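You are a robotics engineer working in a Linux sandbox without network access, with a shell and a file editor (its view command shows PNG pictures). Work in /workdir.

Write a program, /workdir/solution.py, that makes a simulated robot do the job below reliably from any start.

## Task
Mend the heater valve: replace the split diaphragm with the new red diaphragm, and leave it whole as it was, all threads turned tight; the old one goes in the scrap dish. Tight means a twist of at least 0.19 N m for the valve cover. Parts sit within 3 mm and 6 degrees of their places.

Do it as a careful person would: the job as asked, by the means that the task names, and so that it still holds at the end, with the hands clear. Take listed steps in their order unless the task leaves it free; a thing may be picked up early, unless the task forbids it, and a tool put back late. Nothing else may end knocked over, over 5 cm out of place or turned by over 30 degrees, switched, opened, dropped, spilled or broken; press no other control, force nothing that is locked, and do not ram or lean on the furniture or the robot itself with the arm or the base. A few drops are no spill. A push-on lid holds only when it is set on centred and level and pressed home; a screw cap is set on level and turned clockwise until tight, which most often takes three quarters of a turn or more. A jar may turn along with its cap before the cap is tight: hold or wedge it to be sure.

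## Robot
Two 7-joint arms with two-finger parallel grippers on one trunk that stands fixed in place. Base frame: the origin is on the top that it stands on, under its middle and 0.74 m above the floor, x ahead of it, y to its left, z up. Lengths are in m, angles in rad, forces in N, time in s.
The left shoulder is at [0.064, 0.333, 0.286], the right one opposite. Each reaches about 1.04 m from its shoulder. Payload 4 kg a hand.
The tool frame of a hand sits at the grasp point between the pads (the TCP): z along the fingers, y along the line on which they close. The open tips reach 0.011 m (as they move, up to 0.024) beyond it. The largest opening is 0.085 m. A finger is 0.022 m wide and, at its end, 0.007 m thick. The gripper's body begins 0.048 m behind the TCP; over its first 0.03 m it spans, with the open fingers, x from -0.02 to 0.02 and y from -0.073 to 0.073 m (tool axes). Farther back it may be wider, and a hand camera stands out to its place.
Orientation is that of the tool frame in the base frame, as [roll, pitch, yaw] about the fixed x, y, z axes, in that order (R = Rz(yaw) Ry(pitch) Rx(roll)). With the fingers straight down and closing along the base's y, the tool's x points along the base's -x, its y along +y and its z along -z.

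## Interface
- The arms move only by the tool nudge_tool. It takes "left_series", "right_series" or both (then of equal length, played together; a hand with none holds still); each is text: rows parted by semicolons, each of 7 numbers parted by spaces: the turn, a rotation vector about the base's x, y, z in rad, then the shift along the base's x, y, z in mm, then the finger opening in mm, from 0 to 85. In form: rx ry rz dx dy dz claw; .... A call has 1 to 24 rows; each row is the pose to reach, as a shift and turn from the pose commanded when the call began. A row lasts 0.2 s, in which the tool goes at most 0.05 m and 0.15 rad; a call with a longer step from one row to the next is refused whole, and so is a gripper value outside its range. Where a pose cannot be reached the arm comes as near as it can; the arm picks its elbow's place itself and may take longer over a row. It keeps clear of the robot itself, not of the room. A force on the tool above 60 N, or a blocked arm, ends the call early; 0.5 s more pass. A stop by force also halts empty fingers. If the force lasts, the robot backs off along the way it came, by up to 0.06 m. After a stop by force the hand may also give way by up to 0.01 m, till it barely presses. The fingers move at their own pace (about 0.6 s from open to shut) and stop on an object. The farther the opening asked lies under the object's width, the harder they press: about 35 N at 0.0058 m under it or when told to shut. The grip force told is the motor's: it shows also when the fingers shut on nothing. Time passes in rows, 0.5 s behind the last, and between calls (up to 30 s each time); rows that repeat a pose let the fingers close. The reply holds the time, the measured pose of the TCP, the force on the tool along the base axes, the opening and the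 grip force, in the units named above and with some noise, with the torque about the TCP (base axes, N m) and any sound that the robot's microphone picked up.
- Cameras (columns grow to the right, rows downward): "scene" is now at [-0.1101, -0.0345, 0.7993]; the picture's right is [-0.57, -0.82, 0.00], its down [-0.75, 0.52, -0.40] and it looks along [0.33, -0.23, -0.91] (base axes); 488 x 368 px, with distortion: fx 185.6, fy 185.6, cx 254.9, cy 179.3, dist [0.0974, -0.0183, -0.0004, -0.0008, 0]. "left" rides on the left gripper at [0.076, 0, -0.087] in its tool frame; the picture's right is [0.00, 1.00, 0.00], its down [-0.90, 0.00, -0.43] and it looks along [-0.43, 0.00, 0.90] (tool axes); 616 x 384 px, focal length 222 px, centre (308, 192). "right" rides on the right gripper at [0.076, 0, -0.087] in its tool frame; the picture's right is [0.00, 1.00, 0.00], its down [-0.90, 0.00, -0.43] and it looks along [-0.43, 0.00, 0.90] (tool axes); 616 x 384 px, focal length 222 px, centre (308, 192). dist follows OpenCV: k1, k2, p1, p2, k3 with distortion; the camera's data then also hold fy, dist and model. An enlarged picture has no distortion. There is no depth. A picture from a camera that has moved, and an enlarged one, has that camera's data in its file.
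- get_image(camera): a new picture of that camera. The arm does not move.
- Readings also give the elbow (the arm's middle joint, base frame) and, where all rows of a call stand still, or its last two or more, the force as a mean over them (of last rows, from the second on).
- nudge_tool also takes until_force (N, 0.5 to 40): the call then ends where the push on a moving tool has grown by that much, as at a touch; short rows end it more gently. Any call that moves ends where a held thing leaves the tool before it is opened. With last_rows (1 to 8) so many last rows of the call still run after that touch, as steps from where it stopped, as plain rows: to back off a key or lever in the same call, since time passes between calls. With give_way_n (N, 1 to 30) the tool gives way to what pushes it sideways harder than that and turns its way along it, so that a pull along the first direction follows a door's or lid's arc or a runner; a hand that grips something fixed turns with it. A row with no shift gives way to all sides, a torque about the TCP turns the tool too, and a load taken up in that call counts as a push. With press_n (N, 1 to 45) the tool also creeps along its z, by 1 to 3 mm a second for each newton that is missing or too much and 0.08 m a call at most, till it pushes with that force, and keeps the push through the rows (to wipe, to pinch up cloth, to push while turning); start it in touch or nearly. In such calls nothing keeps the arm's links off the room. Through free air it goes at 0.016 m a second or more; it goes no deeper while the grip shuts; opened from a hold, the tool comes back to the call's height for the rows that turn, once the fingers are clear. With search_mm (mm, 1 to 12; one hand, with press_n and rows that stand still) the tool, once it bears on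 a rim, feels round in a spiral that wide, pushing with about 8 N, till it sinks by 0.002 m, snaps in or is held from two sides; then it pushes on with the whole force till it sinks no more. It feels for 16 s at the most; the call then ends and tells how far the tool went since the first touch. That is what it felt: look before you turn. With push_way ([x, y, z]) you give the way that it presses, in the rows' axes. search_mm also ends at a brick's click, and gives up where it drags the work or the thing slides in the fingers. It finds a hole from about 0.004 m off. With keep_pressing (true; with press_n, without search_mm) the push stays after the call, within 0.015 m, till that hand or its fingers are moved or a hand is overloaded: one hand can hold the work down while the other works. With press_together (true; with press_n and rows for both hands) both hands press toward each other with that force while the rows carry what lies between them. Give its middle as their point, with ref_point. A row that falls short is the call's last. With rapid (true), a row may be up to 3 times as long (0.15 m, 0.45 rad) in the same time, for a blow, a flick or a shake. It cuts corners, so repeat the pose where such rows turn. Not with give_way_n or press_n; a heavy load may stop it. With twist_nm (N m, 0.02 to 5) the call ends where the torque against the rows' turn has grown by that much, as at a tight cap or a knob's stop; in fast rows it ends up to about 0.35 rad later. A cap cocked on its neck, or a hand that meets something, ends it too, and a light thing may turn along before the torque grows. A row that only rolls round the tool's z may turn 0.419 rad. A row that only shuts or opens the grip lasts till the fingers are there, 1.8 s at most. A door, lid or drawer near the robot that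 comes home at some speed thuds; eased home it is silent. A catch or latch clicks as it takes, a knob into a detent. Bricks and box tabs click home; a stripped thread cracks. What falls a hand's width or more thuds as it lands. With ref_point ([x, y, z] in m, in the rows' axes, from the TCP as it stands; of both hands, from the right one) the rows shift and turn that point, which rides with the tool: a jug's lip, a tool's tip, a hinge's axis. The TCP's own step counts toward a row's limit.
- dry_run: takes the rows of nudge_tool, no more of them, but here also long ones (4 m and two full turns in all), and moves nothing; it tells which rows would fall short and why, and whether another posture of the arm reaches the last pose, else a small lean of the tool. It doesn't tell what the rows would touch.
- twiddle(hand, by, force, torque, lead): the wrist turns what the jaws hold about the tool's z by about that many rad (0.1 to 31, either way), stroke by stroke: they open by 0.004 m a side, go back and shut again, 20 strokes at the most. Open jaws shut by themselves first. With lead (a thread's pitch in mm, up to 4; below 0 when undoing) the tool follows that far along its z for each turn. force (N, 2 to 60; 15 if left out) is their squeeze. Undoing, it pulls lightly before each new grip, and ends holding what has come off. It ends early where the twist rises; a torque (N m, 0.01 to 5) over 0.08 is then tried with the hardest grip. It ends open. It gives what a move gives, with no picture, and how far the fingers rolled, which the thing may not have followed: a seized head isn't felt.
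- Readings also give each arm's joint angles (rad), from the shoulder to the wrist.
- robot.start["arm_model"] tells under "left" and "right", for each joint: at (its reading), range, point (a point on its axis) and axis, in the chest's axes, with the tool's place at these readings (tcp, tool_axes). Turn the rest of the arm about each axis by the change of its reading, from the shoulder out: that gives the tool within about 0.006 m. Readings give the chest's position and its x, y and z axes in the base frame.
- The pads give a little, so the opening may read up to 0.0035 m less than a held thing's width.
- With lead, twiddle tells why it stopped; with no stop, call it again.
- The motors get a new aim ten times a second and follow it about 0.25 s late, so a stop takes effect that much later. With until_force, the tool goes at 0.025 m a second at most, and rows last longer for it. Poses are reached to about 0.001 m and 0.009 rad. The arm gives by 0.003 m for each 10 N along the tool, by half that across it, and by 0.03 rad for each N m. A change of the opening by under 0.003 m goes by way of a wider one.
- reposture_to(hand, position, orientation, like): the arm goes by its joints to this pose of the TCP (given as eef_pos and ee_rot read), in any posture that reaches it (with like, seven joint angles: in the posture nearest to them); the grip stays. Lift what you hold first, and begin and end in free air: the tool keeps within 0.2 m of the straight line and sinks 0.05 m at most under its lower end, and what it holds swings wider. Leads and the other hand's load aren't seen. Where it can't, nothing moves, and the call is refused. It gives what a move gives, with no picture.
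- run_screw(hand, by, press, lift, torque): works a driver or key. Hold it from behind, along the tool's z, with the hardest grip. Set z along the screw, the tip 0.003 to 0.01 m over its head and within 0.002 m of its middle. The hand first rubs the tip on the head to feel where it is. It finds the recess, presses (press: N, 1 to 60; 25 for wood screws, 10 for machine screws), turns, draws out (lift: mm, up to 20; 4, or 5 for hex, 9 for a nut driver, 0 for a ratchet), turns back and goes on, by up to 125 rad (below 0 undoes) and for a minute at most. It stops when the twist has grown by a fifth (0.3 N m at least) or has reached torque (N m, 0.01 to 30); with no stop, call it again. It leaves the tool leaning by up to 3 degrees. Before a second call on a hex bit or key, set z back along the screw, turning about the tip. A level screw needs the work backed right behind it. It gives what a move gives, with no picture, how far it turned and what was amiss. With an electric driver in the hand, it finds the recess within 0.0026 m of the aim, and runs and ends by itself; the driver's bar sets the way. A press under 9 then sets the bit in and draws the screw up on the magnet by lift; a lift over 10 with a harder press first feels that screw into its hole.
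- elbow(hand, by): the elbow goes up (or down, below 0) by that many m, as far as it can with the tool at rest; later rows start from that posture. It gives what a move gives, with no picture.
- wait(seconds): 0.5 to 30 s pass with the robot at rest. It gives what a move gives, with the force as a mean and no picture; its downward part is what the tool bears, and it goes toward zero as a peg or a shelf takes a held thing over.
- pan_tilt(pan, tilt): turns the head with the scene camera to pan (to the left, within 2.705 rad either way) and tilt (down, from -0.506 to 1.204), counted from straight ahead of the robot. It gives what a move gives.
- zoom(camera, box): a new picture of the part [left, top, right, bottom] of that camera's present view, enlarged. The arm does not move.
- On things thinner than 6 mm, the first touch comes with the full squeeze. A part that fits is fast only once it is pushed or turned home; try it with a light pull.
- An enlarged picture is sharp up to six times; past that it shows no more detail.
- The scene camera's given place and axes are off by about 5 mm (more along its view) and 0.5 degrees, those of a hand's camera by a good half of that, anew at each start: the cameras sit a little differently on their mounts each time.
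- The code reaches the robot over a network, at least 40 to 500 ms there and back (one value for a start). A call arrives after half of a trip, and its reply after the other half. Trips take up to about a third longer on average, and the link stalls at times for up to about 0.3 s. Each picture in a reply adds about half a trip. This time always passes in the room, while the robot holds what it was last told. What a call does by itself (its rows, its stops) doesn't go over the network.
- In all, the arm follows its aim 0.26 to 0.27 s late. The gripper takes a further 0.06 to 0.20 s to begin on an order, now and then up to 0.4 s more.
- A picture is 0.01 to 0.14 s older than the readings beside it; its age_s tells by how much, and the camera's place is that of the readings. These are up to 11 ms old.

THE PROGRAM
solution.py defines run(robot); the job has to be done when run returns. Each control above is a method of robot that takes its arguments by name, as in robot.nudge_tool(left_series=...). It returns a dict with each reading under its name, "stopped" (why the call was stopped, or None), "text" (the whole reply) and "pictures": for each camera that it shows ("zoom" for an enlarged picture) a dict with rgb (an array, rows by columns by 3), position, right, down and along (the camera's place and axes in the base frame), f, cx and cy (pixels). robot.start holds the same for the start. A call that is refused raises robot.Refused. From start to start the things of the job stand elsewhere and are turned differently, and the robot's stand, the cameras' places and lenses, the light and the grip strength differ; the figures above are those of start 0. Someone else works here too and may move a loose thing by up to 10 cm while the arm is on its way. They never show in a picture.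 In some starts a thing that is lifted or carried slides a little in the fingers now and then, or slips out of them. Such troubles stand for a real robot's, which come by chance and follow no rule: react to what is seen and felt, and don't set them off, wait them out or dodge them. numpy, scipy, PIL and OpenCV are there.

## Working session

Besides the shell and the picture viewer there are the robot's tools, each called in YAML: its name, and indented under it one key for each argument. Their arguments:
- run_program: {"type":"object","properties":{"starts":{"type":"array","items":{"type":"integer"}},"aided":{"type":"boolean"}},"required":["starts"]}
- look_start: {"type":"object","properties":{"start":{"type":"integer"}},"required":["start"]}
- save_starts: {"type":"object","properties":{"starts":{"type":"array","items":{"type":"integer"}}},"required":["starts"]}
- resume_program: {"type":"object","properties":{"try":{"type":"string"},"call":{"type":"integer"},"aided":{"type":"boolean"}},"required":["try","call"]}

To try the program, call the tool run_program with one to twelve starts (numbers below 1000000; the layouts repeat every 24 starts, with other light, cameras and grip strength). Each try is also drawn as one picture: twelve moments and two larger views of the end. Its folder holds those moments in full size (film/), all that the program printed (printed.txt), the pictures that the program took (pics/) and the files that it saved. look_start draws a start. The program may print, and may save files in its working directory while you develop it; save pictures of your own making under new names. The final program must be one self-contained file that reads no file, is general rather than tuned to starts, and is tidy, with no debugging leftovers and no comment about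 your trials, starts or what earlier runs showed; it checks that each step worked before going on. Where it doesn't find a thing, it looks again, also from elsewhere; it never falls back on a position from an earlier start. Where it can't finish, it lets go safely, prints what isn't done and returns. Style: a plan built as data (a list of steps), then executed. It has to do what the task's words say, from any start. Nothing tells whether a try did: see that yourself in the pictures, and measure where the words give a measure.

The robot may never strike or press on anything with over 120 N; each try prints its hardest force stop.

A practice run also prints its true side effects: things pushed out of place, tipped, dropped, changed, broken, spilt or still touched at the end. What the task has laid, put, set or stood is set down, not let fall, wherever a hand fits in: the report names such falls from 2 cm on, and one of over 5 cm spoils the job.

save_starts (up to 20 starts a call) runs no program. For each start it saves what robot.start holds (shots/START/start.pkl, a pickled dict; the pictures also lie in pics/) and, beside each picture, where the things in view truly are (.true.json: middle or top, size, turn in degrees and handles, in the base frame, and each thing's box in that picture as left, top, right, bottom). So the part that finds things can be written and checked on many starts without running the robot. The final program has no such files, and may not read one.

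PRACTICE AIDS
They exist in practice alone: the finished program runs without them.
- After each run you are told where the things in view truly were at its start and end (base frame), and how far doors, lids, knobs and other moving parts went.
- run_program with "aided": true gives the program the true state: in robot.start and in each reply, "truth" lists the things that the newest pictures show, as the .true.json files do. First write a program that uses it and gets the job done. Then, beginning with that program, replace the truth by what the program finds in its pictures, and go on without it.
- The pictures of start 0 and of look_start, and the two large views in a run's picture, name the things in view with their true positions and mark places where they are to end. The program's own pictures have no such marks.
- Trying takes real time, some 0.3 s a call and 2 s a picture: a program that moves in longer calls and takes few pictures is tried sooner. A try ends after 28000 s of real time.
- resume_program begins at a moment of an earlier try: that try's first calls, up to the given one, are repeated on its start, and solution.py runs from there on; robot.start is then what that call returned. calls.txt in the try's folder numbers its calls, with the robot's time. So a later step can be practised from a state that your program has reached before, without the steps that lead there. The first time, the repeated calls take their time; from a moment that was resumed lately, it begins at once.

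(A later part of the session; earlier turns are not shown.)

run_program:
  starts: [24,25,26,27,28,29,30,31,32,33,34,35]
  aided: true

```text
start 24: the program ran to its end; ended at 45 s after 21 calls; force stops 0; side effects: none; picture: runs/013_start24/film.png
truly, at the start (base frame, m): heater valve middle [0.231, -0.298, 0.028], turned 57.0 degrees; red diaphragm middle [0.108, -0.552, 0.017], turned 81.0 degrees; push pin middle [0.231, -0.298, 0.081], turned 57.0 degrees; valve cover middle [0.231, -0.298, 0.072], turned 57.0 degrees; scrap top [0.125, -0.09, 0.004], turned 90.0 degrees; repair mat middle [0.11, -0.534, 0.004], turned 103.0 degrees
truly, at the end (base frame, m): heater valve middle [0.231, -0.298, 0.028], turned 57.0 degrees; red diaphragm middle [0.108, -0.552, 0.017], turned 81.0 degrees; push pin middle [0.231, -0.298, 0.081], turned 57.0 degrees; valve cover middle [0.231, -0.298, 0.072], turned 57.0 degrees; scrap top [0.125, -0.09, 0.004], turned 90.0 degrees; scrap dish middle [0.125, -0.09, 0.01], turned 90.0 degrees; repair mat middle [0.11, -0.534, 0.004], turned 103.0 degrees; heater valve leaflet middle [-0.117, -0.359, 0.133], turned 91.0 degrees
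right 9.8 [ 0.3  -0.33  0.36] q [ 0.368 -0.307  0.243  1.937  0.094  1.356 -0.141] elbow [-0.056 -0.381  0.689] roll 0.0 0.0
left 17.9 [0.301 0.331 0.36 ] q [ 0.586 -0.333  0.382  1.944  0.155  1.361 -0.236] elbow [-0.05   0.41   0.686] roll 0.0 0.0
right 22.5 [ 0.33 -0.33  0.36] q [ 0.084 -0.084 -0.066  1.778  0.138  1.477 -1.768] elbow [ 0.026 -0.339  0.706] roll -1.6 0.0
right 30.7 [ 0.331 -0.33   0.36 ] q [ 0.529 -0.127  0.611  1.798 -0.075  1.466  1.686] elbow [ 0.019 -0.362  0.704] roll 1.6 0.0
look 33.3 [ 0.23  -0.298  0.239] q [ 0.618 -0.283  0.321  2.313  0.099  1.1    1.534] elbow [-0.029 -0.403  0.69 ] roll 1.7 0.0
look 35.8 [ 0.231 -0.298  0.17 ] q [ 0.508 -0.124  0.298  2.487  0.047  0.773  1.14 ] elbow [ 0.017 -0.361  0.704] roll 1.2 0.0
look 39.6 [ 0.231 -0.297  0.19 ] q [ 0.325 -0.166  0.124  2.433  0.024  0.871 -0.033] elbow [-0.003 -0.355  0.702] roll -0.0 0.0
look 44.0 [ 0.231 -0.298  0.171] q [ 0.101 -0.113 -0.063  2.475 -0.012  0.775 -1.471] elbow [ 0.013 -0.342  0.707] roll -1.5 0.0
TRUTH {"heater valve": {"name": "heater valve", "centre": [0.231, -0.298, 0.028], "size": [0.12, 0.09, 0.056], "yaw": 57.0, "tilt": 0, "foot_top_z": [0.0, 0.056]}, "red diaphragm": {"name": "red diaphragm", "centre": [0.108, -0.552, 0.017], "size": [0.057, 0.057, 0.018], "yaw": 81.0, "tilt": 0, "foot_top_z": [0.008, 0.026]}, "push pin": {"name": "push pin", "centre": [0.231, -0.298, 0.081], "size": [0.036, 0.036, 0.056], "yaw": 57.0, "tilt": 0, "foot_top_z": [0.053, 0.109]}, "valve cover": {"name": "valve cover", "centre": [0.231, -0.298, 0.072], "size": [0.075, 0.075, 0.054], "yaw": 57.0, "tilt": 0, "foot_top_z": [0.045, 0.099]}, "scrap": {"name": "scrap", "top": [0.125, -0.09, 0.004], "size": [0.104, 0.104], "yaw": 90.0}, "repair mat": {"name": "repair mat", "centre":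 [0.11, -0.534, 0.004], "size": [0.2, 0.18, 0.008], "yaw": 103.0, "tilt": 0, "foot_top_z": [0.0, 0.008]}, "scrap dish": {"name": "scrap dish", "centre": [0.125, -0.09, 0.01], "size": [0.11, 0.11, 0.02], "yaw": 90.0, "tilt": 0, "foot_top_z": [0.0, 0.02]}, "heater valve leaflet": {"name": "heater valve leaflet", "centre": [-0.117, -0.359, 0.133], "size": [0.42, 0.193, 0.265], "yaw": 91.0, "tilt": 0, "foot_top_z": [0.0, 0.265]}}

start 25: the program ran to its end; ended at 41 s after 21 calls; force stops 0; side effects: none; picture: runs/013_start25/film.png
truly, at the start (base frame, m): heater valve middle [0.354, -0.272, 0.028], turned -43.0 degrees; red diaphragm middle [0.159, -0.088, 0.017], turned -103.0 degrees; push pin middle [0.354, -0.272, 0.081], turned -43.0 degrees; valve cover middle [0.354, -0.272, 0.072], turned -43.0 degrees; scrap top [0.412, -0.454, 0.004], turned -37.0 degrees; heater valve leaflet middle [0.487, -0.122, 0.133], turned -47.0 degrees; scrap dish middle [0.412, -0.454, 0.01], turned -37.0 degrees
truly, at the end (base frame, m): heater valve middle [0.354, -0.272, 0.028], turned -43.0 degrees; red diaphragm middle [0.159, -0.088, 0.017], turned -103.0 degrees; push pin middle [0.354, -0.272, 0.081], turned -43.0 degrees; valve cover middle [0.354, -0.272, 0.072], turned -43.0 degrees; scrap top [0.412, -0.454, 0.004], turned -37.0 degrees; heater valve leaflet middle [0.487, -0.122, 0.133], turned -47.0 degrees; scrap dish middle [0.412, -0.454, 0.01], turned -37.0 degrees; repair mat middle [0.114, -0.142, 0.004], turned -46.0 degrees
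right 9.1 [ 0.3   -0.329  0.36 ] q [ 0.192 -0.293  0.126  1.937  0.049  1.349 -0.079] elbow [-0.062 -0.36   0.688] roll 0.0 0.0
left 16.9 [0.298 0.33  0.359] q [ 0.115 -0.298  0.079  1.943  0.03   1.344 -0.047] elbow [-0.063  0.35   0.689] roll -0.0 0.0
right 21.0 [ 0.33 -0.33  0.36] q [-0.066 -0.086 -0.206  1.777  0.131  1.473 -1.754] elbow [ 0.026 -0.335  0.703] roll -1.6 0.0
right 28.7 [ 0.33 -0.33  0.36] q [ 0.307 -0.108  0.424  1.792 -0.105  1.471  1.728] elbow [ 0.022 -0.349  0.702] roll 1.6 0.0
look 30.6 [ 0.353 -0.273  0.239] q [ 0.435  0.061  0.262  2.033 -0.017  1.056  1.731] elbow [ 0.088 -0.323  0.706] roll 1.7 0.0
look 32.9 [ 0.355 -0.272  0.171] q [ 0.503  0.183  0.356  2.171 -0.08   0.805  1.299] elbow [ 0.137 -0.296  0.7  ] roll 1.2 0.0
look 36.2 [ 0.355 -0.272  0.191] q [ 0.632  0.143  0.503  2.14  -0.091  0.878  0.115] elbow [ 0.115 -0.296  0.703] roll -0.0 0.0
look 40.1 [ 0.354 -0.272  0.17 ] q [ 0.829  0.206  0.757  2.19  -0.201  0.808 -1.25 ] elbow [ 0.126 -0.266  0.696] roll -1.5 0.0
TRUTH {"heater valve": {"name": "heater valve", "centre": [0.354, -0.272, 0.028], "size": [0.12, 0.09, 0.056], "yaw": -43.0, "tilt": 0, "foot_top_z": [0.0, 0.056]}, "red diaphragm": {"name": "red diaphragm", "centre": [0.159, -0.088, 0.017], "size": [0.057, 0.057, 0.018], "yaw": -103.0, "tilt": 0, "foot_top_z": [0.008, 0.026]}, "push pin": {"name": "push pin", "centre": [0.354, -0.272, 0.081], "size": [0.036, 0.036, 0.056], "yaw": -43.0, "tilt": 0, "foot_top_z": [0.053, 0.109]}, "valve cover": {"name": "valve cover", "centre": [0.354, -0.272, 0.072], "size": [0.075, 0.075, 0.054], "yaw": -43.0, "tilt": 0, "foot_top_z": [0.045, 0.099]}, "scrap": {"name": "scrap", "top": [0.412, -0.454, 0.004], "size": [0.104, 0.104], "yaw": -37.0}, "heater valve leaflet": {"name": "heater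 valve leaflet", "centre": [0.487, -0.122, 0.133], "size": [0.42, 0.193, 0.265], "yaw": -47.0, "tilt": 0, "foot_top_z": [0.0, 0.265]}, "scrap dish": {"name": "scrap dish", "centre": [0.412, -0.454, 0.01], "size": [0.11, 0.11, 0.02], "yaw": -37.0, "tilt": 0, "foot_top_z": [0.0, 0.02]}, "repair mat": {"name": "repair mat", "centre": [0.114, -0.142, 0.004], "size": [0.2, 0.18, 0.008], "yaw": -46.0, "tilt": 0, "foot_top_z": [0.0, 0.008]}}

start 26: the program crashed; ended at 16 s after 7 calls; force stops 0; side effects: none; picture: runs/013_start26/film.png
truly, at the start (base frame, m): heater valve middle [0.263, -0.206, 0.028], turned -38.0 degrees; red diaphragm middle [0.077, -0.152, 0.017], turned -125.0 degrees; push pin middle [0.263, -0.206, 0.081], turned -38.0 degrees; valve cover middle [0.263, -0.206, 0.072], turned -38.0 degrees; scrap top [0.462, -0.15, 0.004], turned -3.0 degrees; heater valve leaflet middle [0.338, 0.103, 0.133], turned -7.0 degrees; scrap dish middle [0.462, -0.15, 0.01], turned -3.0 degrees
truly, at the end (base frame, m): heater valve middle [0.263, -0.206, 0.028], turned -38.0 degrees; red diaphragm middle [0.077, -0.152, 0.017], turned -125.0 degrees; valve cover middle [0.263, -0.206, 0.072], turned -38.0 degrees; scrap top [0.462, -0.15, 0.004], turned -3.0 degrees; heater valve leaflet middle [0.338, 0.103, 0.133], turned -7.0 degrees; scrap dish middle [0.462, -0.15, 0.01], turned -3.0 degrees
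right 8.9 [ 0.3  -0.33  0.36] q [ 0.19  -0.297  0.133  1.937  0.045  1.349 -0.061] elbow [-0.059 -0.358  0.69 ] roll -0.0 0.0
Traceback (most recent call last):
  File "solution.py", line 317, in run
    a=arms[h]; a.travel((a.shoulder*[1,1,0]+[0.24,0,0.36],hand_axes(0,-0.15))); say(a,h); see(robot.get_image(camera=h))
               ~~~~~~~~^^^^^^^^^^^^^^^^^^^^^^^^^^^^^^^^^^^^^^^^^^^^^^^^^^^^^^^
  File "solution.py", line 295, in travel
    raise Trouble(f"the arm did not get there ({stopped})")
<run_path>.Trouble: the arm did not get there (stopped in row 4 (left hand): the arm was blocked (upper arm on something outside); the commanded pose is now the measured one)

start 27: the program ran to its end; ended at 40 s after 21 calls; force stops 0; side effects: none; picture: runs/013_start27/film.png
truly, at the start (base frame, m): heater valve middle [0.459, -0.014, 0.028], turned 96.0 degrees; red diaphragm middle [0.45, -0.198, 0.017], turned -121.0 degrees; push pin middle [0.459, -0.014, 0.081], turned 96.0 degrees; valve cover middle [0.459, -0.014, 0.072], turned 96.0 degrees; scrap top [0.438, 0.169, 0.004], turned 85.0 degrees; repair mat middle [0.404, -0.237, 0.004], turned 87.0 degrees; scrap dish middle [0.438, 0.169, 0.01], turned 85.0 degrees; heater valve leaflet middle [0.179, -0.01, 0.133], turned 92.0 degrees
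truly, at the end (base frame, m): heater valve middle [0.459, -0.014, 0.028], turned 96.0 degrees; red diaphragm middle [0.45, -0.198, 0.017], turned -121.0 degrees; push pin middle [0.459, -0.014, 0.081], turned 96.0 degrees; valve cover middle [0.459, -0.014, 0.072], turned 96.0 degrees; scrap top [0.438, 0.169, 0.004], turned 85.0 degrees; scrap dish middle [0.438, 0.169, 0.01], turned 85.0 degrees; repair mat middle [0.404, -0.237, 0.004], turned 87.0 degrees; heater valve leaflet middle [0.179, -0.01, 0.133], turned 92.0 degrees
right 8.8 [ 0.3   -0.33   0.359] q [-1.108 -0.41  -0.632  1.92  -0.312  1.428  0.522] elbow [-0.023 -0.18   0.669] roll -0.0 0.0
left 16.1 [0.3   0.331 0.36 ] q [-0.412 -0.3   -0.255  1.929 -0.106  1.353  0.176] elbow [-0.058  0.286  0.687] roll 0.0 0.0
right 20.0 [ 0.331 -0.329  0.36 ] q [-1.85  -0.74  -0.953  1.763 -0.506  1.702 -0.703] elbow [ 0.13  -0.055  0.594] roll -1.6 0.0
right 27.5 [ 0.331 -0.33   0.36 ] q [-0.78  -0.084 -0.541  1.766 -0.19   1.491  1.864] elbow [ 0.027 -0.306  0.707] roll 1.6 0.0
look 30.8 [ 0.46  -0.014  0.239] q [ 0.23   0.654 -0.792  1.349  0.459  1.323  1.342] elbow [ 0.309 -0.278  0.622] roll 1.7 0.0
look 32.8 [ 0.459 -0.013  0.169] q [ 0.302  0.686 -0.627  1.477  0.422  1.115  0.86 ] elbow [ 0.313 -0.257  0.614] roll 1.2 0.0
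look 36.0 [ 0.459 -0.014  0.19 ] q [ 0.473  0.6   -0.323  1.452  0.197  1.121 -0.155] elbow [ 0.273 -0.231  0.634] roll -0.0 0.0
look 39.9 [ 0.459 -0.014  0.169] q [ 0.691  0.59   0.042  1.501 -0.031  1.049 -1.466] elbow [ 0.244 -0.182  0.637] roll -1.5 0.0
TRUTH {"heater valve": {"name": "heater valve", "centre": [0.459, -0.014, 0.028], "size": [0.12, 0.09, 0.056], "yaw": 96.0, "tilt": 0, "foot_top_z": [0.0, 0.056]}, "red diaphragm": {"name": "red diaphragm", "centre": [0.45, -0.198, 0.017], "size": [0.057, 0.057, 0.018], "yaw": -121.0, "tilt": 0, "foot_top_z": [0.008, 0.026]}, "push pin": {"name": "push pin", "centre": [0.459, -0.014, 0.081], "size": [0.036, 0.036, 0.056], "yaw": 96.0, "tilt": 0, "foot_top_z": [0.053, 0.109]}, "valve cover": {"name": "valve cover", "centre": [0.459, -0.014, 0.072], "size": [0.075, 0.075, 0.054], "yaw": 96.0, "tilt": 0, "foot_top_z": [0.045, 0.099]}, "scrap": {"name": "scrap", "top": [0.438, 0.169, 0.004], "size": [0.104, 0.104], "yaw": 85.0}, "repair mat": {"name": "repair mat", "centre": [0.404, -0.237, 0.004], "size": [0.2, 0.18, 0.008], "yaw": 87.0, "tilt": 0, "foot_top_z": [0.0, 0.008]}, "scrap dish": {"name": "scrap dish", "centre": [0.438, 0.169, 0.01], "size": [0.11, 0.11, 0.02], "yaw": 85.0, "tilt": 0, "foot_top_z": [0.0, 0.02]}, "heater valve leaflet": {"name": "heater valve leaflet", "centre": [0.179, -0.01, 0.133], "size": [0.42, 0.193, 0.265], "yaw": 92.0, "tilt": 0, "foot_top_z": [0.0, 0.265]}}

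start 28: the program ran to its end; ended at 42 s after 21 calls; force stops 0; side effects: none; picture: runs/013_start28/film.png
truly, at the start (base frame, m): heater valve middle [0.183, 0.26, 0.028], turned -172.0 degrees; red diaphragm middle [0.277, 0.514, 0.017], turned -70.0 degrees; valve cover middle [0.183, 0.26, 0.072], turned -172.0 degrees; scrap top [0.066, 0.116, 0.004], turned -135.0 degrees; heater valve leaflet middle [0.323, 0.081, 0.133], turned -133.0 degrees; repair mat middle [0.3, 0.501, 0.004], turned -104.0 degrees; scrap dish middle [0.066, 0.116, 0.01], turned -135.0 degrees
truly, at the end (base frame, m): heater valve middle [0.183, 0.26, 0.028], turned -172.0 degrees; push pin middle [0.183, 0.26, 0.081], turned -172.0 degrees; valve cover middle [0.183, 0.26, 0.072], turned -172.0 degrees; scrap top [0.066, 0.116, 0.004], turned -135.0 degrees; heater valve leaflet middle [0.323, 0.081, 0.133], turned -133.0 degrees; scrap dish middle [0.066, 0.116, 0.01], turned -135.0 degrees; repair mat middle [0.3, 0.501, 0.004], turned -104.0 degrees
left 9.6 [0.299 0.33  0.361] q [ 0.497 -0.323  0.325  1.939  0.129  1.365 -0.197] elbow [-0.055  0.398  0.685] roll -0.0 0.0
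right 17.2 [ 0.299 -0.331  0.359] q [ 0.37  -0.312  0.251  1.944  0.093  1.351 -0.14 ] elbow [-0.054 -0.38   0.685] roll 0.0 0.0
left 21.3 [0.329 0.33  0.36 ] q [ 1.011 -0.23   0.956  1.808  0.033  1.459  1.531] elbow [0.02  0.412 0.699] roll -1.6 0.0
left 29.0 [0.33  0.331 0.36 ] q [ 0.283 -0.091  0.11   1.784  0.155  1.48  -1.791] elbow [0.023 0.345 0.709] roll 1.6 0.0
look 31.4 [0.208 0.245 0.241] q [ 0.494 -0.265 -0.023  2.302  0.     1.105 -1.702] elbow [-0.036  0.385  0.692] roll 1.7 0.0
look 34.0 [0.183 0.261 0.17 ] q [ 0.503 -0.037  0.44   2.475 -0.232  0.932 -0.586] elbow [0.051 0.341 0.707] roll 1.2 0.0
look 37.4 [0.184 0.26  0.191] q [0.702 0.016 0.194 2.33  0.002 1.096 0.007] elbow [0.07  0.331 0.707] roll 0.0 0.0
look 41.7 [0.209 0.245 0.17 ] q [ 0.974 -0.089  0.194  2.475  0.218  0.813  1.079] elbow [0.044 0.366 0.705] roll -1.5 0.0
TRUTH {"heater valve": {"name": "heater valve", "centre": [0.183, 0.26, 0.028], "size": [0.12, 0.09, 0.056], "yaw": -172.0, "tilt": 0, "foot_top_z": [0.0, 0.056]}, "red diaphragm": {"name": "red diaphragm", "centre": [0.277, 0.514, 0.017], "size": [0.057, 0.057, 0.018], "yaw": -70.0, "tilt": 0, "foot_top_z": [0.008, 0.026]}, "valve cover": {"name": "valve cover", "centre": [0.183, 0.26, 0.072], "size": [0.075, 0.075, 0.054], "yaw": -172.0, "tilt": 0, "foot_top_z": [0.045, 0.099]}, "scrap": {"name": "scrap", "top": [0.066, 0.116, 0.004], "size": [0.104, 0.104], "yaw": -135.0}, "heater valve leaflet": {"name": "heater valve leaflet", "centre": [0.323, 0.081, 0.133], "size": [0.42, 0.193, 0.265], "yaw": -133.0, "tilt": 0, "foot_top_z": [0.0, 0.265]}, "repair mat": {"name": "repair mat", "centre": [0.3, 0.501, 0.004], "size": [0.2, 0.18, 0.008], "yaw": -104.0, "tilt": 0, "foot_top_z": [0.0, 0.008]}, "scrap dish": {"name": "scrap dish",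 "centre": [0.066, 0.116, 0.01], "size": [0.11, 0.11, 0.02], "yaw": -135.0, "tilt": 0, "foot_top_z": [0.0, 0.02]}, "push pin": {"name": "push pin", "centre": [0.183, 0.26, 0.081], "size": [0.036, 0.036, 0.056], "yaw": -172.0, "tilt": 0, "foot_top_z": [0.053, 0.109]}}

start 29: the program crashed; ended at 14 s after 6 calls; force stops 0; side effects: none; picture: runs/013_start29/film.png
truly, at the start (base frame, m): heater valve middle [0.298, 0.168, 0.028], turned 154.0 degrees; red diaphragm middle [0.467, 0.214, 0.017], turned -131.0 degrees; push pin middle [0.298, 0.168, 0.081], turned 154.0 degrees; valve cover middle [0.298, 0.168, 0.072], turned 154.0 degrees; scrap top [0.13, 0.159, 0.004], turned 170.0 degrees; heater valve leaflet middle [0.364, -0.104, 0.133], turned 161.0 degrees; repair mat middle [0.548, 0.234, 0.004], turned 177.0 degrees; scrap dish middle [0.13, 0.159, 0.01], turned 170.0 degrees
truly, at the end (base frame, m): heater valve middle [0.298, 0.168, 0.028], turned 154.0 degrees; red diaphragm middle [0.467, 0.214, 0.017], turned -131.0 degrees; valve cover middle [0.298, 0.168, 0.072], turned 154.0 degrees; scrap top [0.13, 0.159, 0.004], turned 170.0 degrees; heater valve leaflet middle [0.364, -0.104, 0.133], turned 161.0 degrees; scrap dish middle [0.13, 0.159, 0.01], turned 170.0 degrees; repair mat middle [0.548, 0.234, 0.004], turned 177.0 degrees
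left 8.5 [0.3   0.331 0.361] q [ 0.169 -0.295  0.115  1.936  0.045  1.347 -0.068] elbow [-0.059  0.357  0.69 ] roll -0.0 0.0
Traceback (most recent call last):
  File "solution.py", line 317, in run
    a=arms[h]; a.travel((a.shoulder*[1,1,0]+[0.24,0,0.36],hand_axes(0,-0.15))); say(a,h); see(robot.get_image(camera=h))
               ~~~~~~~~^^^^^^^^^^^^^^^^^^^^^^^^^^^^^^^^^^^^^^^^^^^^^^^^^^^^^^^
  File "solution.py", line 295, in travel
    raise Trouble(f"the arm did not get there ({stopped})")
<run_path>.Trouble: the arm did not get there (stopped in row 23 (right hand): the arm was blocked (upper arm on something outside); the commanded pose is now the measured one)

start 30: the program ran to its end; ended at 45 s after 21 calls; force stops 0; side effects: none; picture: runs/013_start30/film.png
truly, at the start (base frame, m): heater valve middle [0.268, 0.286, 0.028], turned -134.0 degrees; red diaphragm middle [0.192, 0.424, 0.017], turned -80.0 degrees; push pin middle [0.268, 0.286, 0.081], turned -134.0 degrees; valve cover middle [0.268, 0.286, 0.072], turned -134.0 degrees; scrap top [0.203, 0.078, 0.004], turned -84.0 degrees; scrap dish middle [0.203, 0.078, 0.01], turned -84.0 degrees; heater valve leaflet middle [0.455, 0.28, 0.133], turned -90.0 degrees; repair mat middle [0.202, 0.511, 0.004], turned -82.0 degrees
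truly, at the end (base frame, m): heater valve middle [0.268, 0.286, 0.028], turned -134.0 degrees; red diaphragm middle [0.192, 0.424, 0.017], turned -80.0 degrees; push pin middle [0.268, 0.286, 0.081], turned -134.0 degrees; valve cover middle [0.268, 0.286, 0.072], turned -134.0 degrees; scrap top [0.203, 0.078, 0.004], turned -84.0 degrees; heater valve leaflet middle [0.455, 0.28, 0.133], turned -90.0 degrees; scrap dish middle [0.203, 0.078, 0.01], turned -84.0 degrees; repair mat middle [0.202, 0.511, 0.004], turned -82.0 degrees
left 10.1 [0.301 0.331 0.359] q [ 0.115 -0.29   0.086  1.936  0.028  1.346 -0.033] elbow [-0.057  0.35   0.688] roll 0.0 0.0
right 18.1 [ 0.299 -0.33   0.36 ] q [ 0.353 -0.309  0.236  1.941  0.089  1.353 -0.138] elbow [-0.055 -0.376  0.689] roll -0.0 0.0
left 22.5 [0.33 0.33 0.36] q [ 0.396 -0.112  0.499  1.792 -0.093  1.471  1.712] elbow [0.019 0.352 0.706] roll -1.6 0.0
left 30.8 [0.33  0.331 0.36 ] q [-0.033 -0.086 -0.173  1.777  0.133  1.471 -1.752] elbow [0.024 0.336 0.705] roll 1.6 0.0
look 33.2 [0.268 0.285 0.241] q [-0.003 -0.145 -0.183  2.215 -0.024  1.073 -1.66 ] elbow [-0.002  0.335  0.702] roll 1.7 0.0
look 35.8 [0.268 0.287 0.17 ] q [ 0.037 -0.009 -0.157  2.386 -0.005  0.764 -1.178] elbow [0.054 0.332 0.708] roll 1.2 0.0
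look 39.5 [0.268 0.284 0.19 ] q [ 0.075 -0.054 -0.127  2.342 -0.01   0.85   0.016] elbow [0.035 0.335 0.705] roll 0.0 0.0
look 43.8 [0.269 0.287 0.169] q [ 0.119 -0.007 -0.08   2.388 -0.002  0.761  1.511] elbow [0.058 0.336 0.707] roll -1.5 0.0
TRUTH {"heater valve": {"name": "heater valve", "centre": [0.268, 0.286, 0.028], "size": [0.12, 0.09, 0.056], "yaw": -134.0, "tilt": 0, "foot_top_z": [0.0, 0.056]}, "red diaphragm": {"name": "red diaphragm", "centre": [0.192, 0.424, 0.017], "size": [0.057, 0.057, 0.018], "yaw": -80.0, "tilt": 0, "foot_top_z": [0.008, 0.026]}, "push pin": {"name": "push pin", "centre": [0.268, 0.286, 0.081], "size": [0.036, 0.036, 0.056], "yaw": -134.0, "tilt": 0, "foot_top_z": [0.053, 0.109]}, "valve cover": {"name": "valve cover", "centre": [0.268, 0.286, 0.072], "size": [0.075, 0.075, 0.054], "yaw": -134.0, "tilt": 0, "foot_top_z": [0.045, 0.099]}, "scrap": {"name": "scrap", "top": [0.203, 0.078, 0.004], "size": [0.104, 0.104], "yaw": -84.0}, "scrap dish": {"name": "scrap dish", "centre": [0.203, 0.078, 0.01], "size": [0.11, 0.11, 0.02], "yaw": -84.0, "tilt": 0, "foot_top_z": [0.0, 0.02]}, "heater valve leaflet": {"name": "heater valve leaflet", "centre": [0.455, 0.28, 0.133], "size": [0.42, 0.193, 0.265], "yaw": -90.0, "tilt": 0, "foot_top_z": [0.0, 0.265]}, "repair mat": {"name": "repair mat", "centre": [0.202, 0.511, 0.004], "size": [0.2, 0.18, 0.008], "yaw": -82.0, "tilt": 0, "foot_top_z": [0.0, 0.008]}}

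start 31: the program ran to its end; ended at 39 s after 21 calls; force stops 0; side effects: none; picture: runs/013_start31/film.png
truly, at the start (base frame, m): heater valve middle [0.338, -0.289, 0.028], turned -31.0 degrees; red diaphragm middle [0.251, -0.198, 0.015], turned 76.0 degrees; push pin middle [0.338, -0.289, 0.081], turned -31.0 degrees; valve cover middle [0.338, -0.289, 0.072], turned -31.0 degrees; scrap top [0.408, -0.471, 0.004], turned -42.0 degrees; heater valve leaflet middle [0.423, -0.078, 0.133], turned -51.0 degrees; scrap dish middle [0.408, -0.471, 0.01], turned -42.0 degrees
truly, at the end (base frame, m): heater valve middle [0.338, -0.289, 0.028], turned -31.0 degrees; red diaphragm middle [0.251, -0.198, 0.015], turned 76.0 degrees; push pin middle [0.338, -0.289, 0.081], turned -31.0 degrees; valve cover middle [0.338, -0.289, 0.072], turned -31.0 degrees; heater valve leaflet middle [0.423, -0.078, 0.133], turned -51.0 degrees; scrap dish middle [0.408, -0.471, 0.01], turned -42.0 degrees; repair mat middle [0.131, -0.166, 0.004], turned -45.0 degrees
right 8.9 [ 0.299 -0.33   0.361] q [ 0.824 -0.374  0.506  1.943  0.23   1.393 -0.358] elbow [-0.04  -0.447  0.682] roll 0.0 0.0
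left 16.3 [0.299 0.329 0.359] q [ 0.351 -0.307  0.227  1.941  0.091  1.353 -0.145] elbow [-0.054  0.379  0.685] roll -0.0 0.0
right 20.3 [ 0.33  -0.331  0.36 ] q [ 0.445 -0.096  0.255  1.787  0.169  1.484 -1.813] elbow [ 0.026 -0.351  0.705] roll -1.6 0.0
right 27.8 [ 0.33  -0.331  0.361] q [ 1.37  -0.403  1.077  1.806  0.209  1.489  1.265] elbow [ 0.036 -0.49   0.678] roll 1.6 0.0
look 29.6 [ 0.339 -0.291  0.239] q [ 1.806 -0.218  1.504  2.098  0.248  1.077  1.419] elbow [ 0.091 -0.412  0.696] roll 1.7 0.0
look 31.7 [ 0.338 -0.289  0.171] q [ 2.262 -0.271  1.99   2.238  0.34   0.827  0.855] elbow [ 0.139 -0.402  0.691] roll 1.2 0.0
look 35.0 [ 0.339 -0.289  0.191] q [ 2.377 -0.131  2.225  2.203  0.131  0.862 -0.084] elbow [ 0.107 -0.351  0.703] roll 0.0 0.0
look 38.9 [ 0.338 -0.288  0.17 ] q [ 2.606 -0.159  2.464  2.241  0.14   0.777 -1.587] elbow [ 0.122 -0.349  0.703] roll -1.5 0.0
TRUTH {"heater valve": {"name": "heater valve", "centre": [0.338, -0.289, 0.028], "size": [0.12, 0.09, 0.056], "yaw": -31.0, "tilt": 0, "foot_top_z": [0.0, 0.056]}, "red diaphragm": {"name": "red diaphragm", "centre": [0.251, -0.198, 0.015], "size": [0.057, 0.057, 0.018], "yaw": 76.0, "tilt": 14, "foot_top_z": [-0.003, 0.033]}, "push pin": {"name": "push pin", "centre": [0.338, -0.289, 0.081], "size": [0.036, 0.036, 0.056], "yaw": -31.0, "tilt": 0, "foot_top_z": [0.053, 0.109]}, "valve cover": {"name": "valve cover", "centre": [0.338, -0.289, 0.072], "size": [0.075, 0.075, 0.054], "yaw": -31.0, "tilt": 0, "foot_top_z": [0.045, 0.099]}, "scrap": {"name": "scrap", "top": [0.408, -0.471, 0.004], "size": [0.104, 0.104], "yaw": -42.0}, "heater valve leaflet": {"name": "heater valve leaflet", "centre": [0.423, -0.078, 0.133], "size": [0.42, 0.193, 0.265], "yaw": -51.0, "tilt": 0, "foot_top_z": [0.0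, 0.265]}, "scrap dish": {"name": "scrap dish", "centre": [0.408, -0.471, 0.01], "size": [0.11, 0.11, 0.02], "yaw": -42.0, "tilt": 0, "foot_top_z": [0.0, 0.02]}, "repair mat": {"name": "repair mat", "centre": [0.131, -0.166, 0.004], "size": [0.2, 0.18, 0.008], "yaw": -45.0, "tilt": 0, "foot_top_z": [0.0, 0.008]}}

start 32: the program ran to its end; ended at 37 s after 21 calls; force stops 0; side effects: none; picture: runs/013_start32/film.png
truly, at the start (base frame, m): heater valve middle [0.279, 0.282, 0.028], turned -90.0 degrees; red diaphragm middle [0.165, 0.333, 0.009], turned 32.0 degrees; push pin middle [0.279, 0.282, 0.081], turned -90.0 degrees; valve cover middle [0.279, 0.282, 0.072], turned -90.0 degrees; scrap top [0.125, 0.087, 0.004], turned -87.0 degrees; heater valve leaflet middle [0.446, 0.207, 0.133], turned -91.0 degrees; scrap dish middle [0.125, 0.087, 0.01], turned -87.0 degrees; repair mat middle [0.188, 0.507, 0.004], turned -99.0 degrees
truly, at the end (base frame, m): heater valve middle [0.279, 0.282, 0.028], turned -90.0 degrees; red diaphragm middle [0.165, 0.333, 0.009], turned 32.0 degrees; push pin middle [0.279, 0.282, 0.081], turned -90.0 degrees; valve cover middle [0.279, 0.282, 0.072], turned -90.0 degrees; scrap top [0.125, 0.087, 0.004], turned -87.0 degrees; heater valve leaflet middle [0.446, 0.207, 0.133], turned -91.0 degrees; repair mat middle [0.188, 0.507, 0.004], turned -99.0 degrees; scrap dish middle [0.125, 0.087, 0.01], turned -87.0 degrees
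left 8.9 [0.3  0.33 0.36] q [ 0.054 -0.295  0.045  1.937  0.01   1.344 -0.01 ] elbow [-0.061  0.342  0.688] roll 0.0 0.0
right 15.9 [ 0.3   -0.33   0.361] q [ 0.41  -0.314  0.272  1.939  0.106  1.356 -0.157] elbow [-0.056 -0.389  0.688] roll 0.0 0.0
left 19.7 [0.331 0.33  0.36 ] q [ 0.33  -0.112  0.442  1.792 -0.099  1.468  1.723] elbow [0.019 0.35  0.701] roll -1.6 0.0
left 26.9 [0.33  0.331 0.36 ] q [-0.082 -0.086 -0.222  1.777  0.133  1.473 -1.756] elbow [0.022 0.329 0.706] roll 1.6 0.0
look 28.5 [0.278 0.281 0.24 ] q [-0.047 -0.119 -0.234  2.197 -0.03   1.059 -1.66 ] elbow [0.011 0.333 0.703] roll 1.7 0.0
look 30.3 [0.279 0.281 0.17 ] q [-0.012  0.023 -0.223  2.354  0.002  0.766 -1.201] elbow [0.069 0.336 0.71 ] roll 1.2 0.0
look 33.5 [0.279 0.282 0.191] q [-0.01  -0.024 -0.215  2.311 -0.005  0.855  0.014] elbow [0.051 0.334 0.708] roll -0.0 0.0
look 37.1 [0.279 0.282 0.171] q [ 0.002  0.019 -0.209  2.356  0.005  0.766  1.497] elbow [0.065 0.335 0.71 ] roll -1.5 0.0
TRUTH {"heater valve": {"name": "heater valve", "centre": [0.279, 0.282, 0.028], "size": [0.12, 0.09, 0.056], "yaw": -90.0, "tilt": 0, "foot_top_z": [0.0, 0.056]}, "red diaphragm": {"name": "red diaphragm", "centre": [0.165, 0.333, 0.009], "size": [0.057, 0.057, 0.018], "yaw": 32.0, "tilt": 0, "foot_top_z": [0.0, 0.018]}, "push pin": {"name": "push pin", "centre": [0.279, 0.282, 0.081], "size": [0.036, 0.036, 0.056], "yaw": -90.0, "tilt": 0, "foot_top_z": [0.053, 0.109]}, "valve cover": {"name": "valve cover", "centre": [0.279, 0.282, 0.072], "size": [0.075, 0.075, 0.054], "yaw": -90.0, "tilt": 0, "foot_top_z": [0.045, 0.099]}, "scrap": {"name": "scrap", "top": [0.125, 0.087, 0.004], "size": [0.104, 0.104], "yaw": -87.0}, "heater valve leaflet": {"name": "heater valve leaflet", "centre": [0.446, 0.207, 0.133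], "size": [0.42, 0.193, 0.265], "yaw": -91.0, "tilt": 0, "foot_top_z": [0.0, 0.265]}, "scrap dish": {"name": "scrap dish", "centre": [0.125, 0.087, 0.01], "size": [0.11, 0.11, 0.02], "yaw": -87.0, "tilt": 0, "foot_top_z": [0.0, 0.02]}, "repair mat": {"name": "repair mat", "centre": [0.188, 0.507, 0.004], "size": [0.2, 0.18, 0.008], "yaw": -99.0, "tilt": 0, "foot_top_z": [0.0, 0.008]}}

start 33: the program ran to its end; ended at 38 s after 21 calls; force stops 0; side effects: none; picture: runs/013_start33/film.png
truly, at the start (base frame, m): heater valve middle [0.326, -0.252, 0.028], turned 5.0 degrees; red diaphragm middle [0.153, -0.219, 0.017], turned -8.0 degrees; push pin middle [0.326, -0.252, 0.081], turned 5.0 degrees; valve cover middle [0.326, -0.252, 0.072], turned 5.0 degrees; scrap top [0.414, -0.449, 0.004], turned -45.0 degrees; scrap dish middle [0.414, -0.449, 0.01], turned -45.0 degrees; heater valve leaflet middle [0.479, -0.132, 0.133], turned -46.0 degrees
truly, at the end (base frame, m): heater valve middle [0.326, -0.252, 0.028], turned 5.0 degrees; red diaphragm middle [0.153, -0.219, 0.017], turned -8.0 degrees; push pin middle [0.326, -0.252, 0.081], turned 5.0 degrees; valve cover middle [0.326, -0.252, 0.072], turned 5.0 degrees; heater valve leaflet middle [0.479, -0.132, 0.133], turned -46.0 degrees; repair mat middle [0.144, -0.146, 0.004], turned -37.0 degrees; scrap dish middle [0.414, -0.449, 0.01], turned -45.0 degrees
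right 9.0 [ 0.301 -0.33   0.359] q [ 0.478 -0.318  0.311  1.943  0.127  1.354 -0.195] elbow [-0.051 -0.395  0.689] roll -0.0 0.0
left 16.1 [0.299 0.33  0.361] q [ 0.216 -0.298  0.148  1.936  0.052  1.353 -0.082] elbow [-0.061  0.362  0.686] roll 0.0 0.0
right 20.0 [ 0.33 -0.33  0.36] q [ 0.176 -0.089  0.014  1.784  0.147  1.475 -1.78 ] elbow [ 0.025 -0.343  0.704] roll -1.6 0.0
right 27.5 [ 0.33 -0.33  0.36] q [ 0.714 -0.15   0.763  1.798 -0.047  1.468  1.648] elbow [ 0.021 -0.372  0.705] roll 1.6 0.0
look 29.4 [ 0.327 -0.253  0.24 ] q [ 0.848 -0.002  0.576  2.094  0.002  1.051  1.716] elbow [ 0.069 -0.331  0.705] roll 1.7 0.0
look 31.3 [ 0.326 -0.253  0.171] q [ 0.81   0.136  0.599  2.243 -0.11   0.791  1.346] elbow [ 0.109 -0.292  0.704] roll 1.2 0.0
look 34.4 [ 0.327 -0.252  0.191] q [ 0.993  0.096  0.777  2.208 -0.086  0.862  0.12 ] elbow [ 0.088 -0.299  0.706] roll -0.0 0.0
look 38.3 [ 0.326 -0.252  0.17 ] q [ 1.201  0.192  1.066  2.253 -0.232  0.808 -1.196] elbow [ 0.099 -0.254  0.697] roll -1.5 0.0
TRUTH {"heater valve": {"name": "heater valve", "centre": [0.326, -0.252, 0.028], "size": [0.12, 0.09, 0.056], "yaw": 5.0, "tilt": 0, "foot_top_z": [0.0, 0.056]}, "red diaphragm": {"name": "red diaphragm", "centre": [0.153, -0.219, 0.017], "size": [0.057, 0.057, 0.018], "yaw": -8.0, "tilt": 0, "foot_top_z": [0.008, 0.026]}, "push pin": {"name": "push pin", "centre": [0.326, -0.252, 0.081], "size": [0.036, 0.036, 0.056], "yaw": 5.0, "tilt": 0, "foot_top_z": [0.053, 0.109]}, "valve cover": {"name": "valve cover", "centre": [0.326, -0.252, 0.072], "size": [0.075, 0.075, 0.054], "yaw": 5.0, "tilt": 0, "foot_top_z": [0.045, 0.099]}, "scrap": {"name": "scrap", "top": [0.414, -0.449, 0.004], "size": [0.104, 0.104], "yaw": -45.0}, "scrap dish": {"name": "scrap dish", "centre":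 [0.414, -0.449, 0.01], "size": [0.11, 0.11, 0.02], "yaw": -45.0, "tilt": 0, "foot_top_z": [0.0, 0.02]}, "heater valve leaflet": {"name": "heater valve leaflet", "centre": [0.479, -0.132, 0.133], "size": [0.42, 0.193, 0.265], "yaw": -46.0, "tilt": 0, "foot_top_z": [0.0, 0.265]}, "repair mat": {"name": "repair mat", "centre": [0.144, -0.146, 0.004], "size": [0.2, 0.18, 0.008], "yaw": -37.0, "tilt": 0, "foot_top_z": [0.0, 0.008]}}

start 34: the program crashed; ended at 15 s after 6 calls; force stops 0; side effects: none; picture: runs/013_start34/film.png
truly, at the start (base frame, m): heater valve middle [0.286, 0.266, 0.028], turned -173.0 degrees; red diaphragm middle [0.247, 0.064, 0.009], turned -65.0 degrees; push pin middle [0.286, 0.266, 0.081], turned -173.0 degrees; valve cover middle [0.286, 0.266, 0.072], turned -173.0 degrees; scrap top [0.131, 0.139, 0.004], turned 171.0 degrees; heater valve leaflet middle [0.323, -0.098, 0.133], turned 177.0 degrees; repair mat middle [0.575, 0.171, 0.004], turned 151.0 degrees; scrap dish middle [0.131, 0.139, 0.01], turned 171.0 degrees
truly, at the end (base frame, m): heater valve middle [0.286, 0.266, 0.028], turned -173.0 degrees; red diaphragm middle [0.247, 0.064, 0.009], turned -65.0 degrees; valve cover middle [0.286, 0.266, 0.072], turned -173.0 degrees; scrap top [0.131, 0.139, 0.004], turned 171.0 degrees; heater valve leaflet middle [0.323, -0.098, 0.133], turned 177.0 degrees; scrap dish middle [0.131, 0.139, 0.01], turned 171.0 degrees
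left 9.2 [0.299 0.331 0.359] q [ 0.194 -0.297  0.136  1.941  0.049  1.347 -0.07 ] elbow [-0.061  0.358  0.688] roll 0.0 0.0
Traceback (most recent call last):
  File "solution.py", line 317, in run
    a=arms[h]; a.travel((a.shoulder*[1,1,0]+[0.24,0,0.36],hand_axes(0,-0.15))); say(a,h); see(robot.get_image(camera=h))
               ~~~~~~~~^^^^^^^^^^^^^^^^^^^^^^^^^^^^^^^^^^^^^^^^^^^^^^^^^^^^^^^
  File "solution.py", line 295, in travel
    raise Trouble(f"the arm did not get there ({stopped})")
<run_path>.Trouble: the arm did not get there (stopped in row 23 (right hand): the arm was blocked (upper arm on something outside); the commanded pose is now the measured one)

start 35: the program ran to its end; ended at 40 s after 21 calls; force stops 0; side effects: none; picture: runs/013_start35/film.png
truly, at the start (base frame, m): heater valve middle [0.229, 0.304, 0.028], turned -88.0 degrees; red diaphragm middle [0.235, 0.481, 0.017], turned 39.0 degrees; push pin middle [0.229, 0.304, 0.081], turned -88.0 degrees; valve cover middle [0.229, 0.304, 0.072], turned -88.0 degrees; scrap top [0.13, 0.079, 0.004], turned -96.0 degrees; heater valve leaflet middle [0.431, 0.277, 0.133], turned -84.0 degrees; scrap dish middle [0.13, 0.079, 0.01], turned -96.0 degrees; repair mat middle [0.175, 0.49, 0.004], turned -90.0 degrees
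truly, at the end (base frame, m): heater valve middle [0.229, 0.304, 0.028], turned -88.0 degrees; red diaphragm middle [0.235, 0.481, 0.017], turned 39.0 degrees; push pin middle [0.229, 0.304, 0.081], turned -88.0 degrees; valve cover middle [0.229, 0.304, 0.072], turned -88.0 degrees; scrap top [0.13, 0.079, 0.004], turned -96.0 degrees; heater valve leaflet middle [0.431, 0.277, 0.133], turned -84.0 degrees; repair mat middle [0.175, 0.49, 0.004], turned -90.0 degrees; scrap dish middle [0.13, 0.079, 0.01], turned -96.0 degrees
left 9.2 [0.3   0.329 0.36 ] q [ 0.148 -0.293  0.103  1.937  0.035  1.346 -0.052] elbow [-0.059  0.354  0.689] roll -0.0 0.0
right 16.5 [ 0.3  -0.33  0.36] q [ 0.478 -0.319  0.311  1.941  0.126  1.358 -0.192] elbow [-0.054 -0.395  0.687] roll 0.0 0.0
left 20.6 [0.33  0.329 0.36 ] q [ 0.438 -0.124  0.529  1.799 -0.084  1.464  1.702] elbow [0.018 0.354 0.705] roll -1.6 0.0
left 28.1 [0.331 0.33  0.36 ] q [-0.005 -0.084 -0.155  1.777  0.14   1.473 -1.768] elbow [0.023 0.335 0.706] roll 1.6 0.0
look 30.1 [0.228 0.304 0.239] q [-0.002 -0.265 -0.112  2.307 -0.03   1.093 -1.641] elbow [-0.052  0.337  0.693] roll 1.7 0.0
look 32.2 [0.23  0.305 0.169] q [ 0.045 -0.049  0.124  2.445 -0.157  0.841 -0.862] elbow [0.037 0.339 0.706] roll 1.2 0.0
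look 35.5 [0.23  0.305 0.19 ] q [ 0.218 -0.168  0.066  2.435  0.012  0.876 -0.007] elbow [-0.01   0.35   0.699] roll -0.0 0.0
look 39.4 [0.23  0.304 0.17 ] q [ 0.435 -0.08   0.028  2.468  0.199  0.815  1.107] elbow [0.032 0.348 0.707] roll -1.5 0.0
TRUTH {"heater valve": {"name": "heater valve", "centre": [0.229, 0.304, 0.028], "size": [0.12, 0.09, 0.056], "yaw": -88.0, "tilt": 0, "foot_top_z": [0.0, 0.056]}, "red diaphragm": {"name": "red diaphragm", "centre": [0.235, 0.481, 0.017], "size": [0.057, 0.057, 0.018], "yaw": 39.0, "tilt": 0, "foot_top_z": [0.008, 0.026]}, "push pin": {"name": "push pin", "centre": [0.229, 0.304, 0.081], "size": [0.036, 0.036, 0.056], "yaw": -88.0, "tilt": 0, "foot_top_z": [0.053, 0.109]}, "valve cover": {"name": "valve cover", "centre": [0.229, 0.304, 0.072], "size": [0.075, 0.075, 0.054], "yaw": -88.0, "tilt": 0, "foot_top_z": [0.045, 0.099]}, "scrap": {"name": "scrap", "top": [0.13, 0.079, 0.004], "size": [0.104, 0.104], "yaw": -96.0}, "heater valve leaflet": {"name": "heater valve leaflet", "centre": [0.431, 0.277, 0.133], "size": [0.42, 0.193, 0.265], "yaw": -84.0, "tilt": 0, "foot_top_z": [0.0, 0.265]}, "scrap dish": {"name": "scrap dish", "centre": [0.13, 0.079, 0.01], "size": [0.11, 0.11, 0.02], "yaw": -96.0, "tilt": 0, "foot_top_z": [0.0, 0.02]}, "repair mat": {"name": "repair mat", "centre": [0.175, 0.49, 0.004], "size": [0.2, 0.18, 0.008], "yaw": -90.0, "tilt": 0, "foot_top_z": [0.0, 0.008]}}
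```

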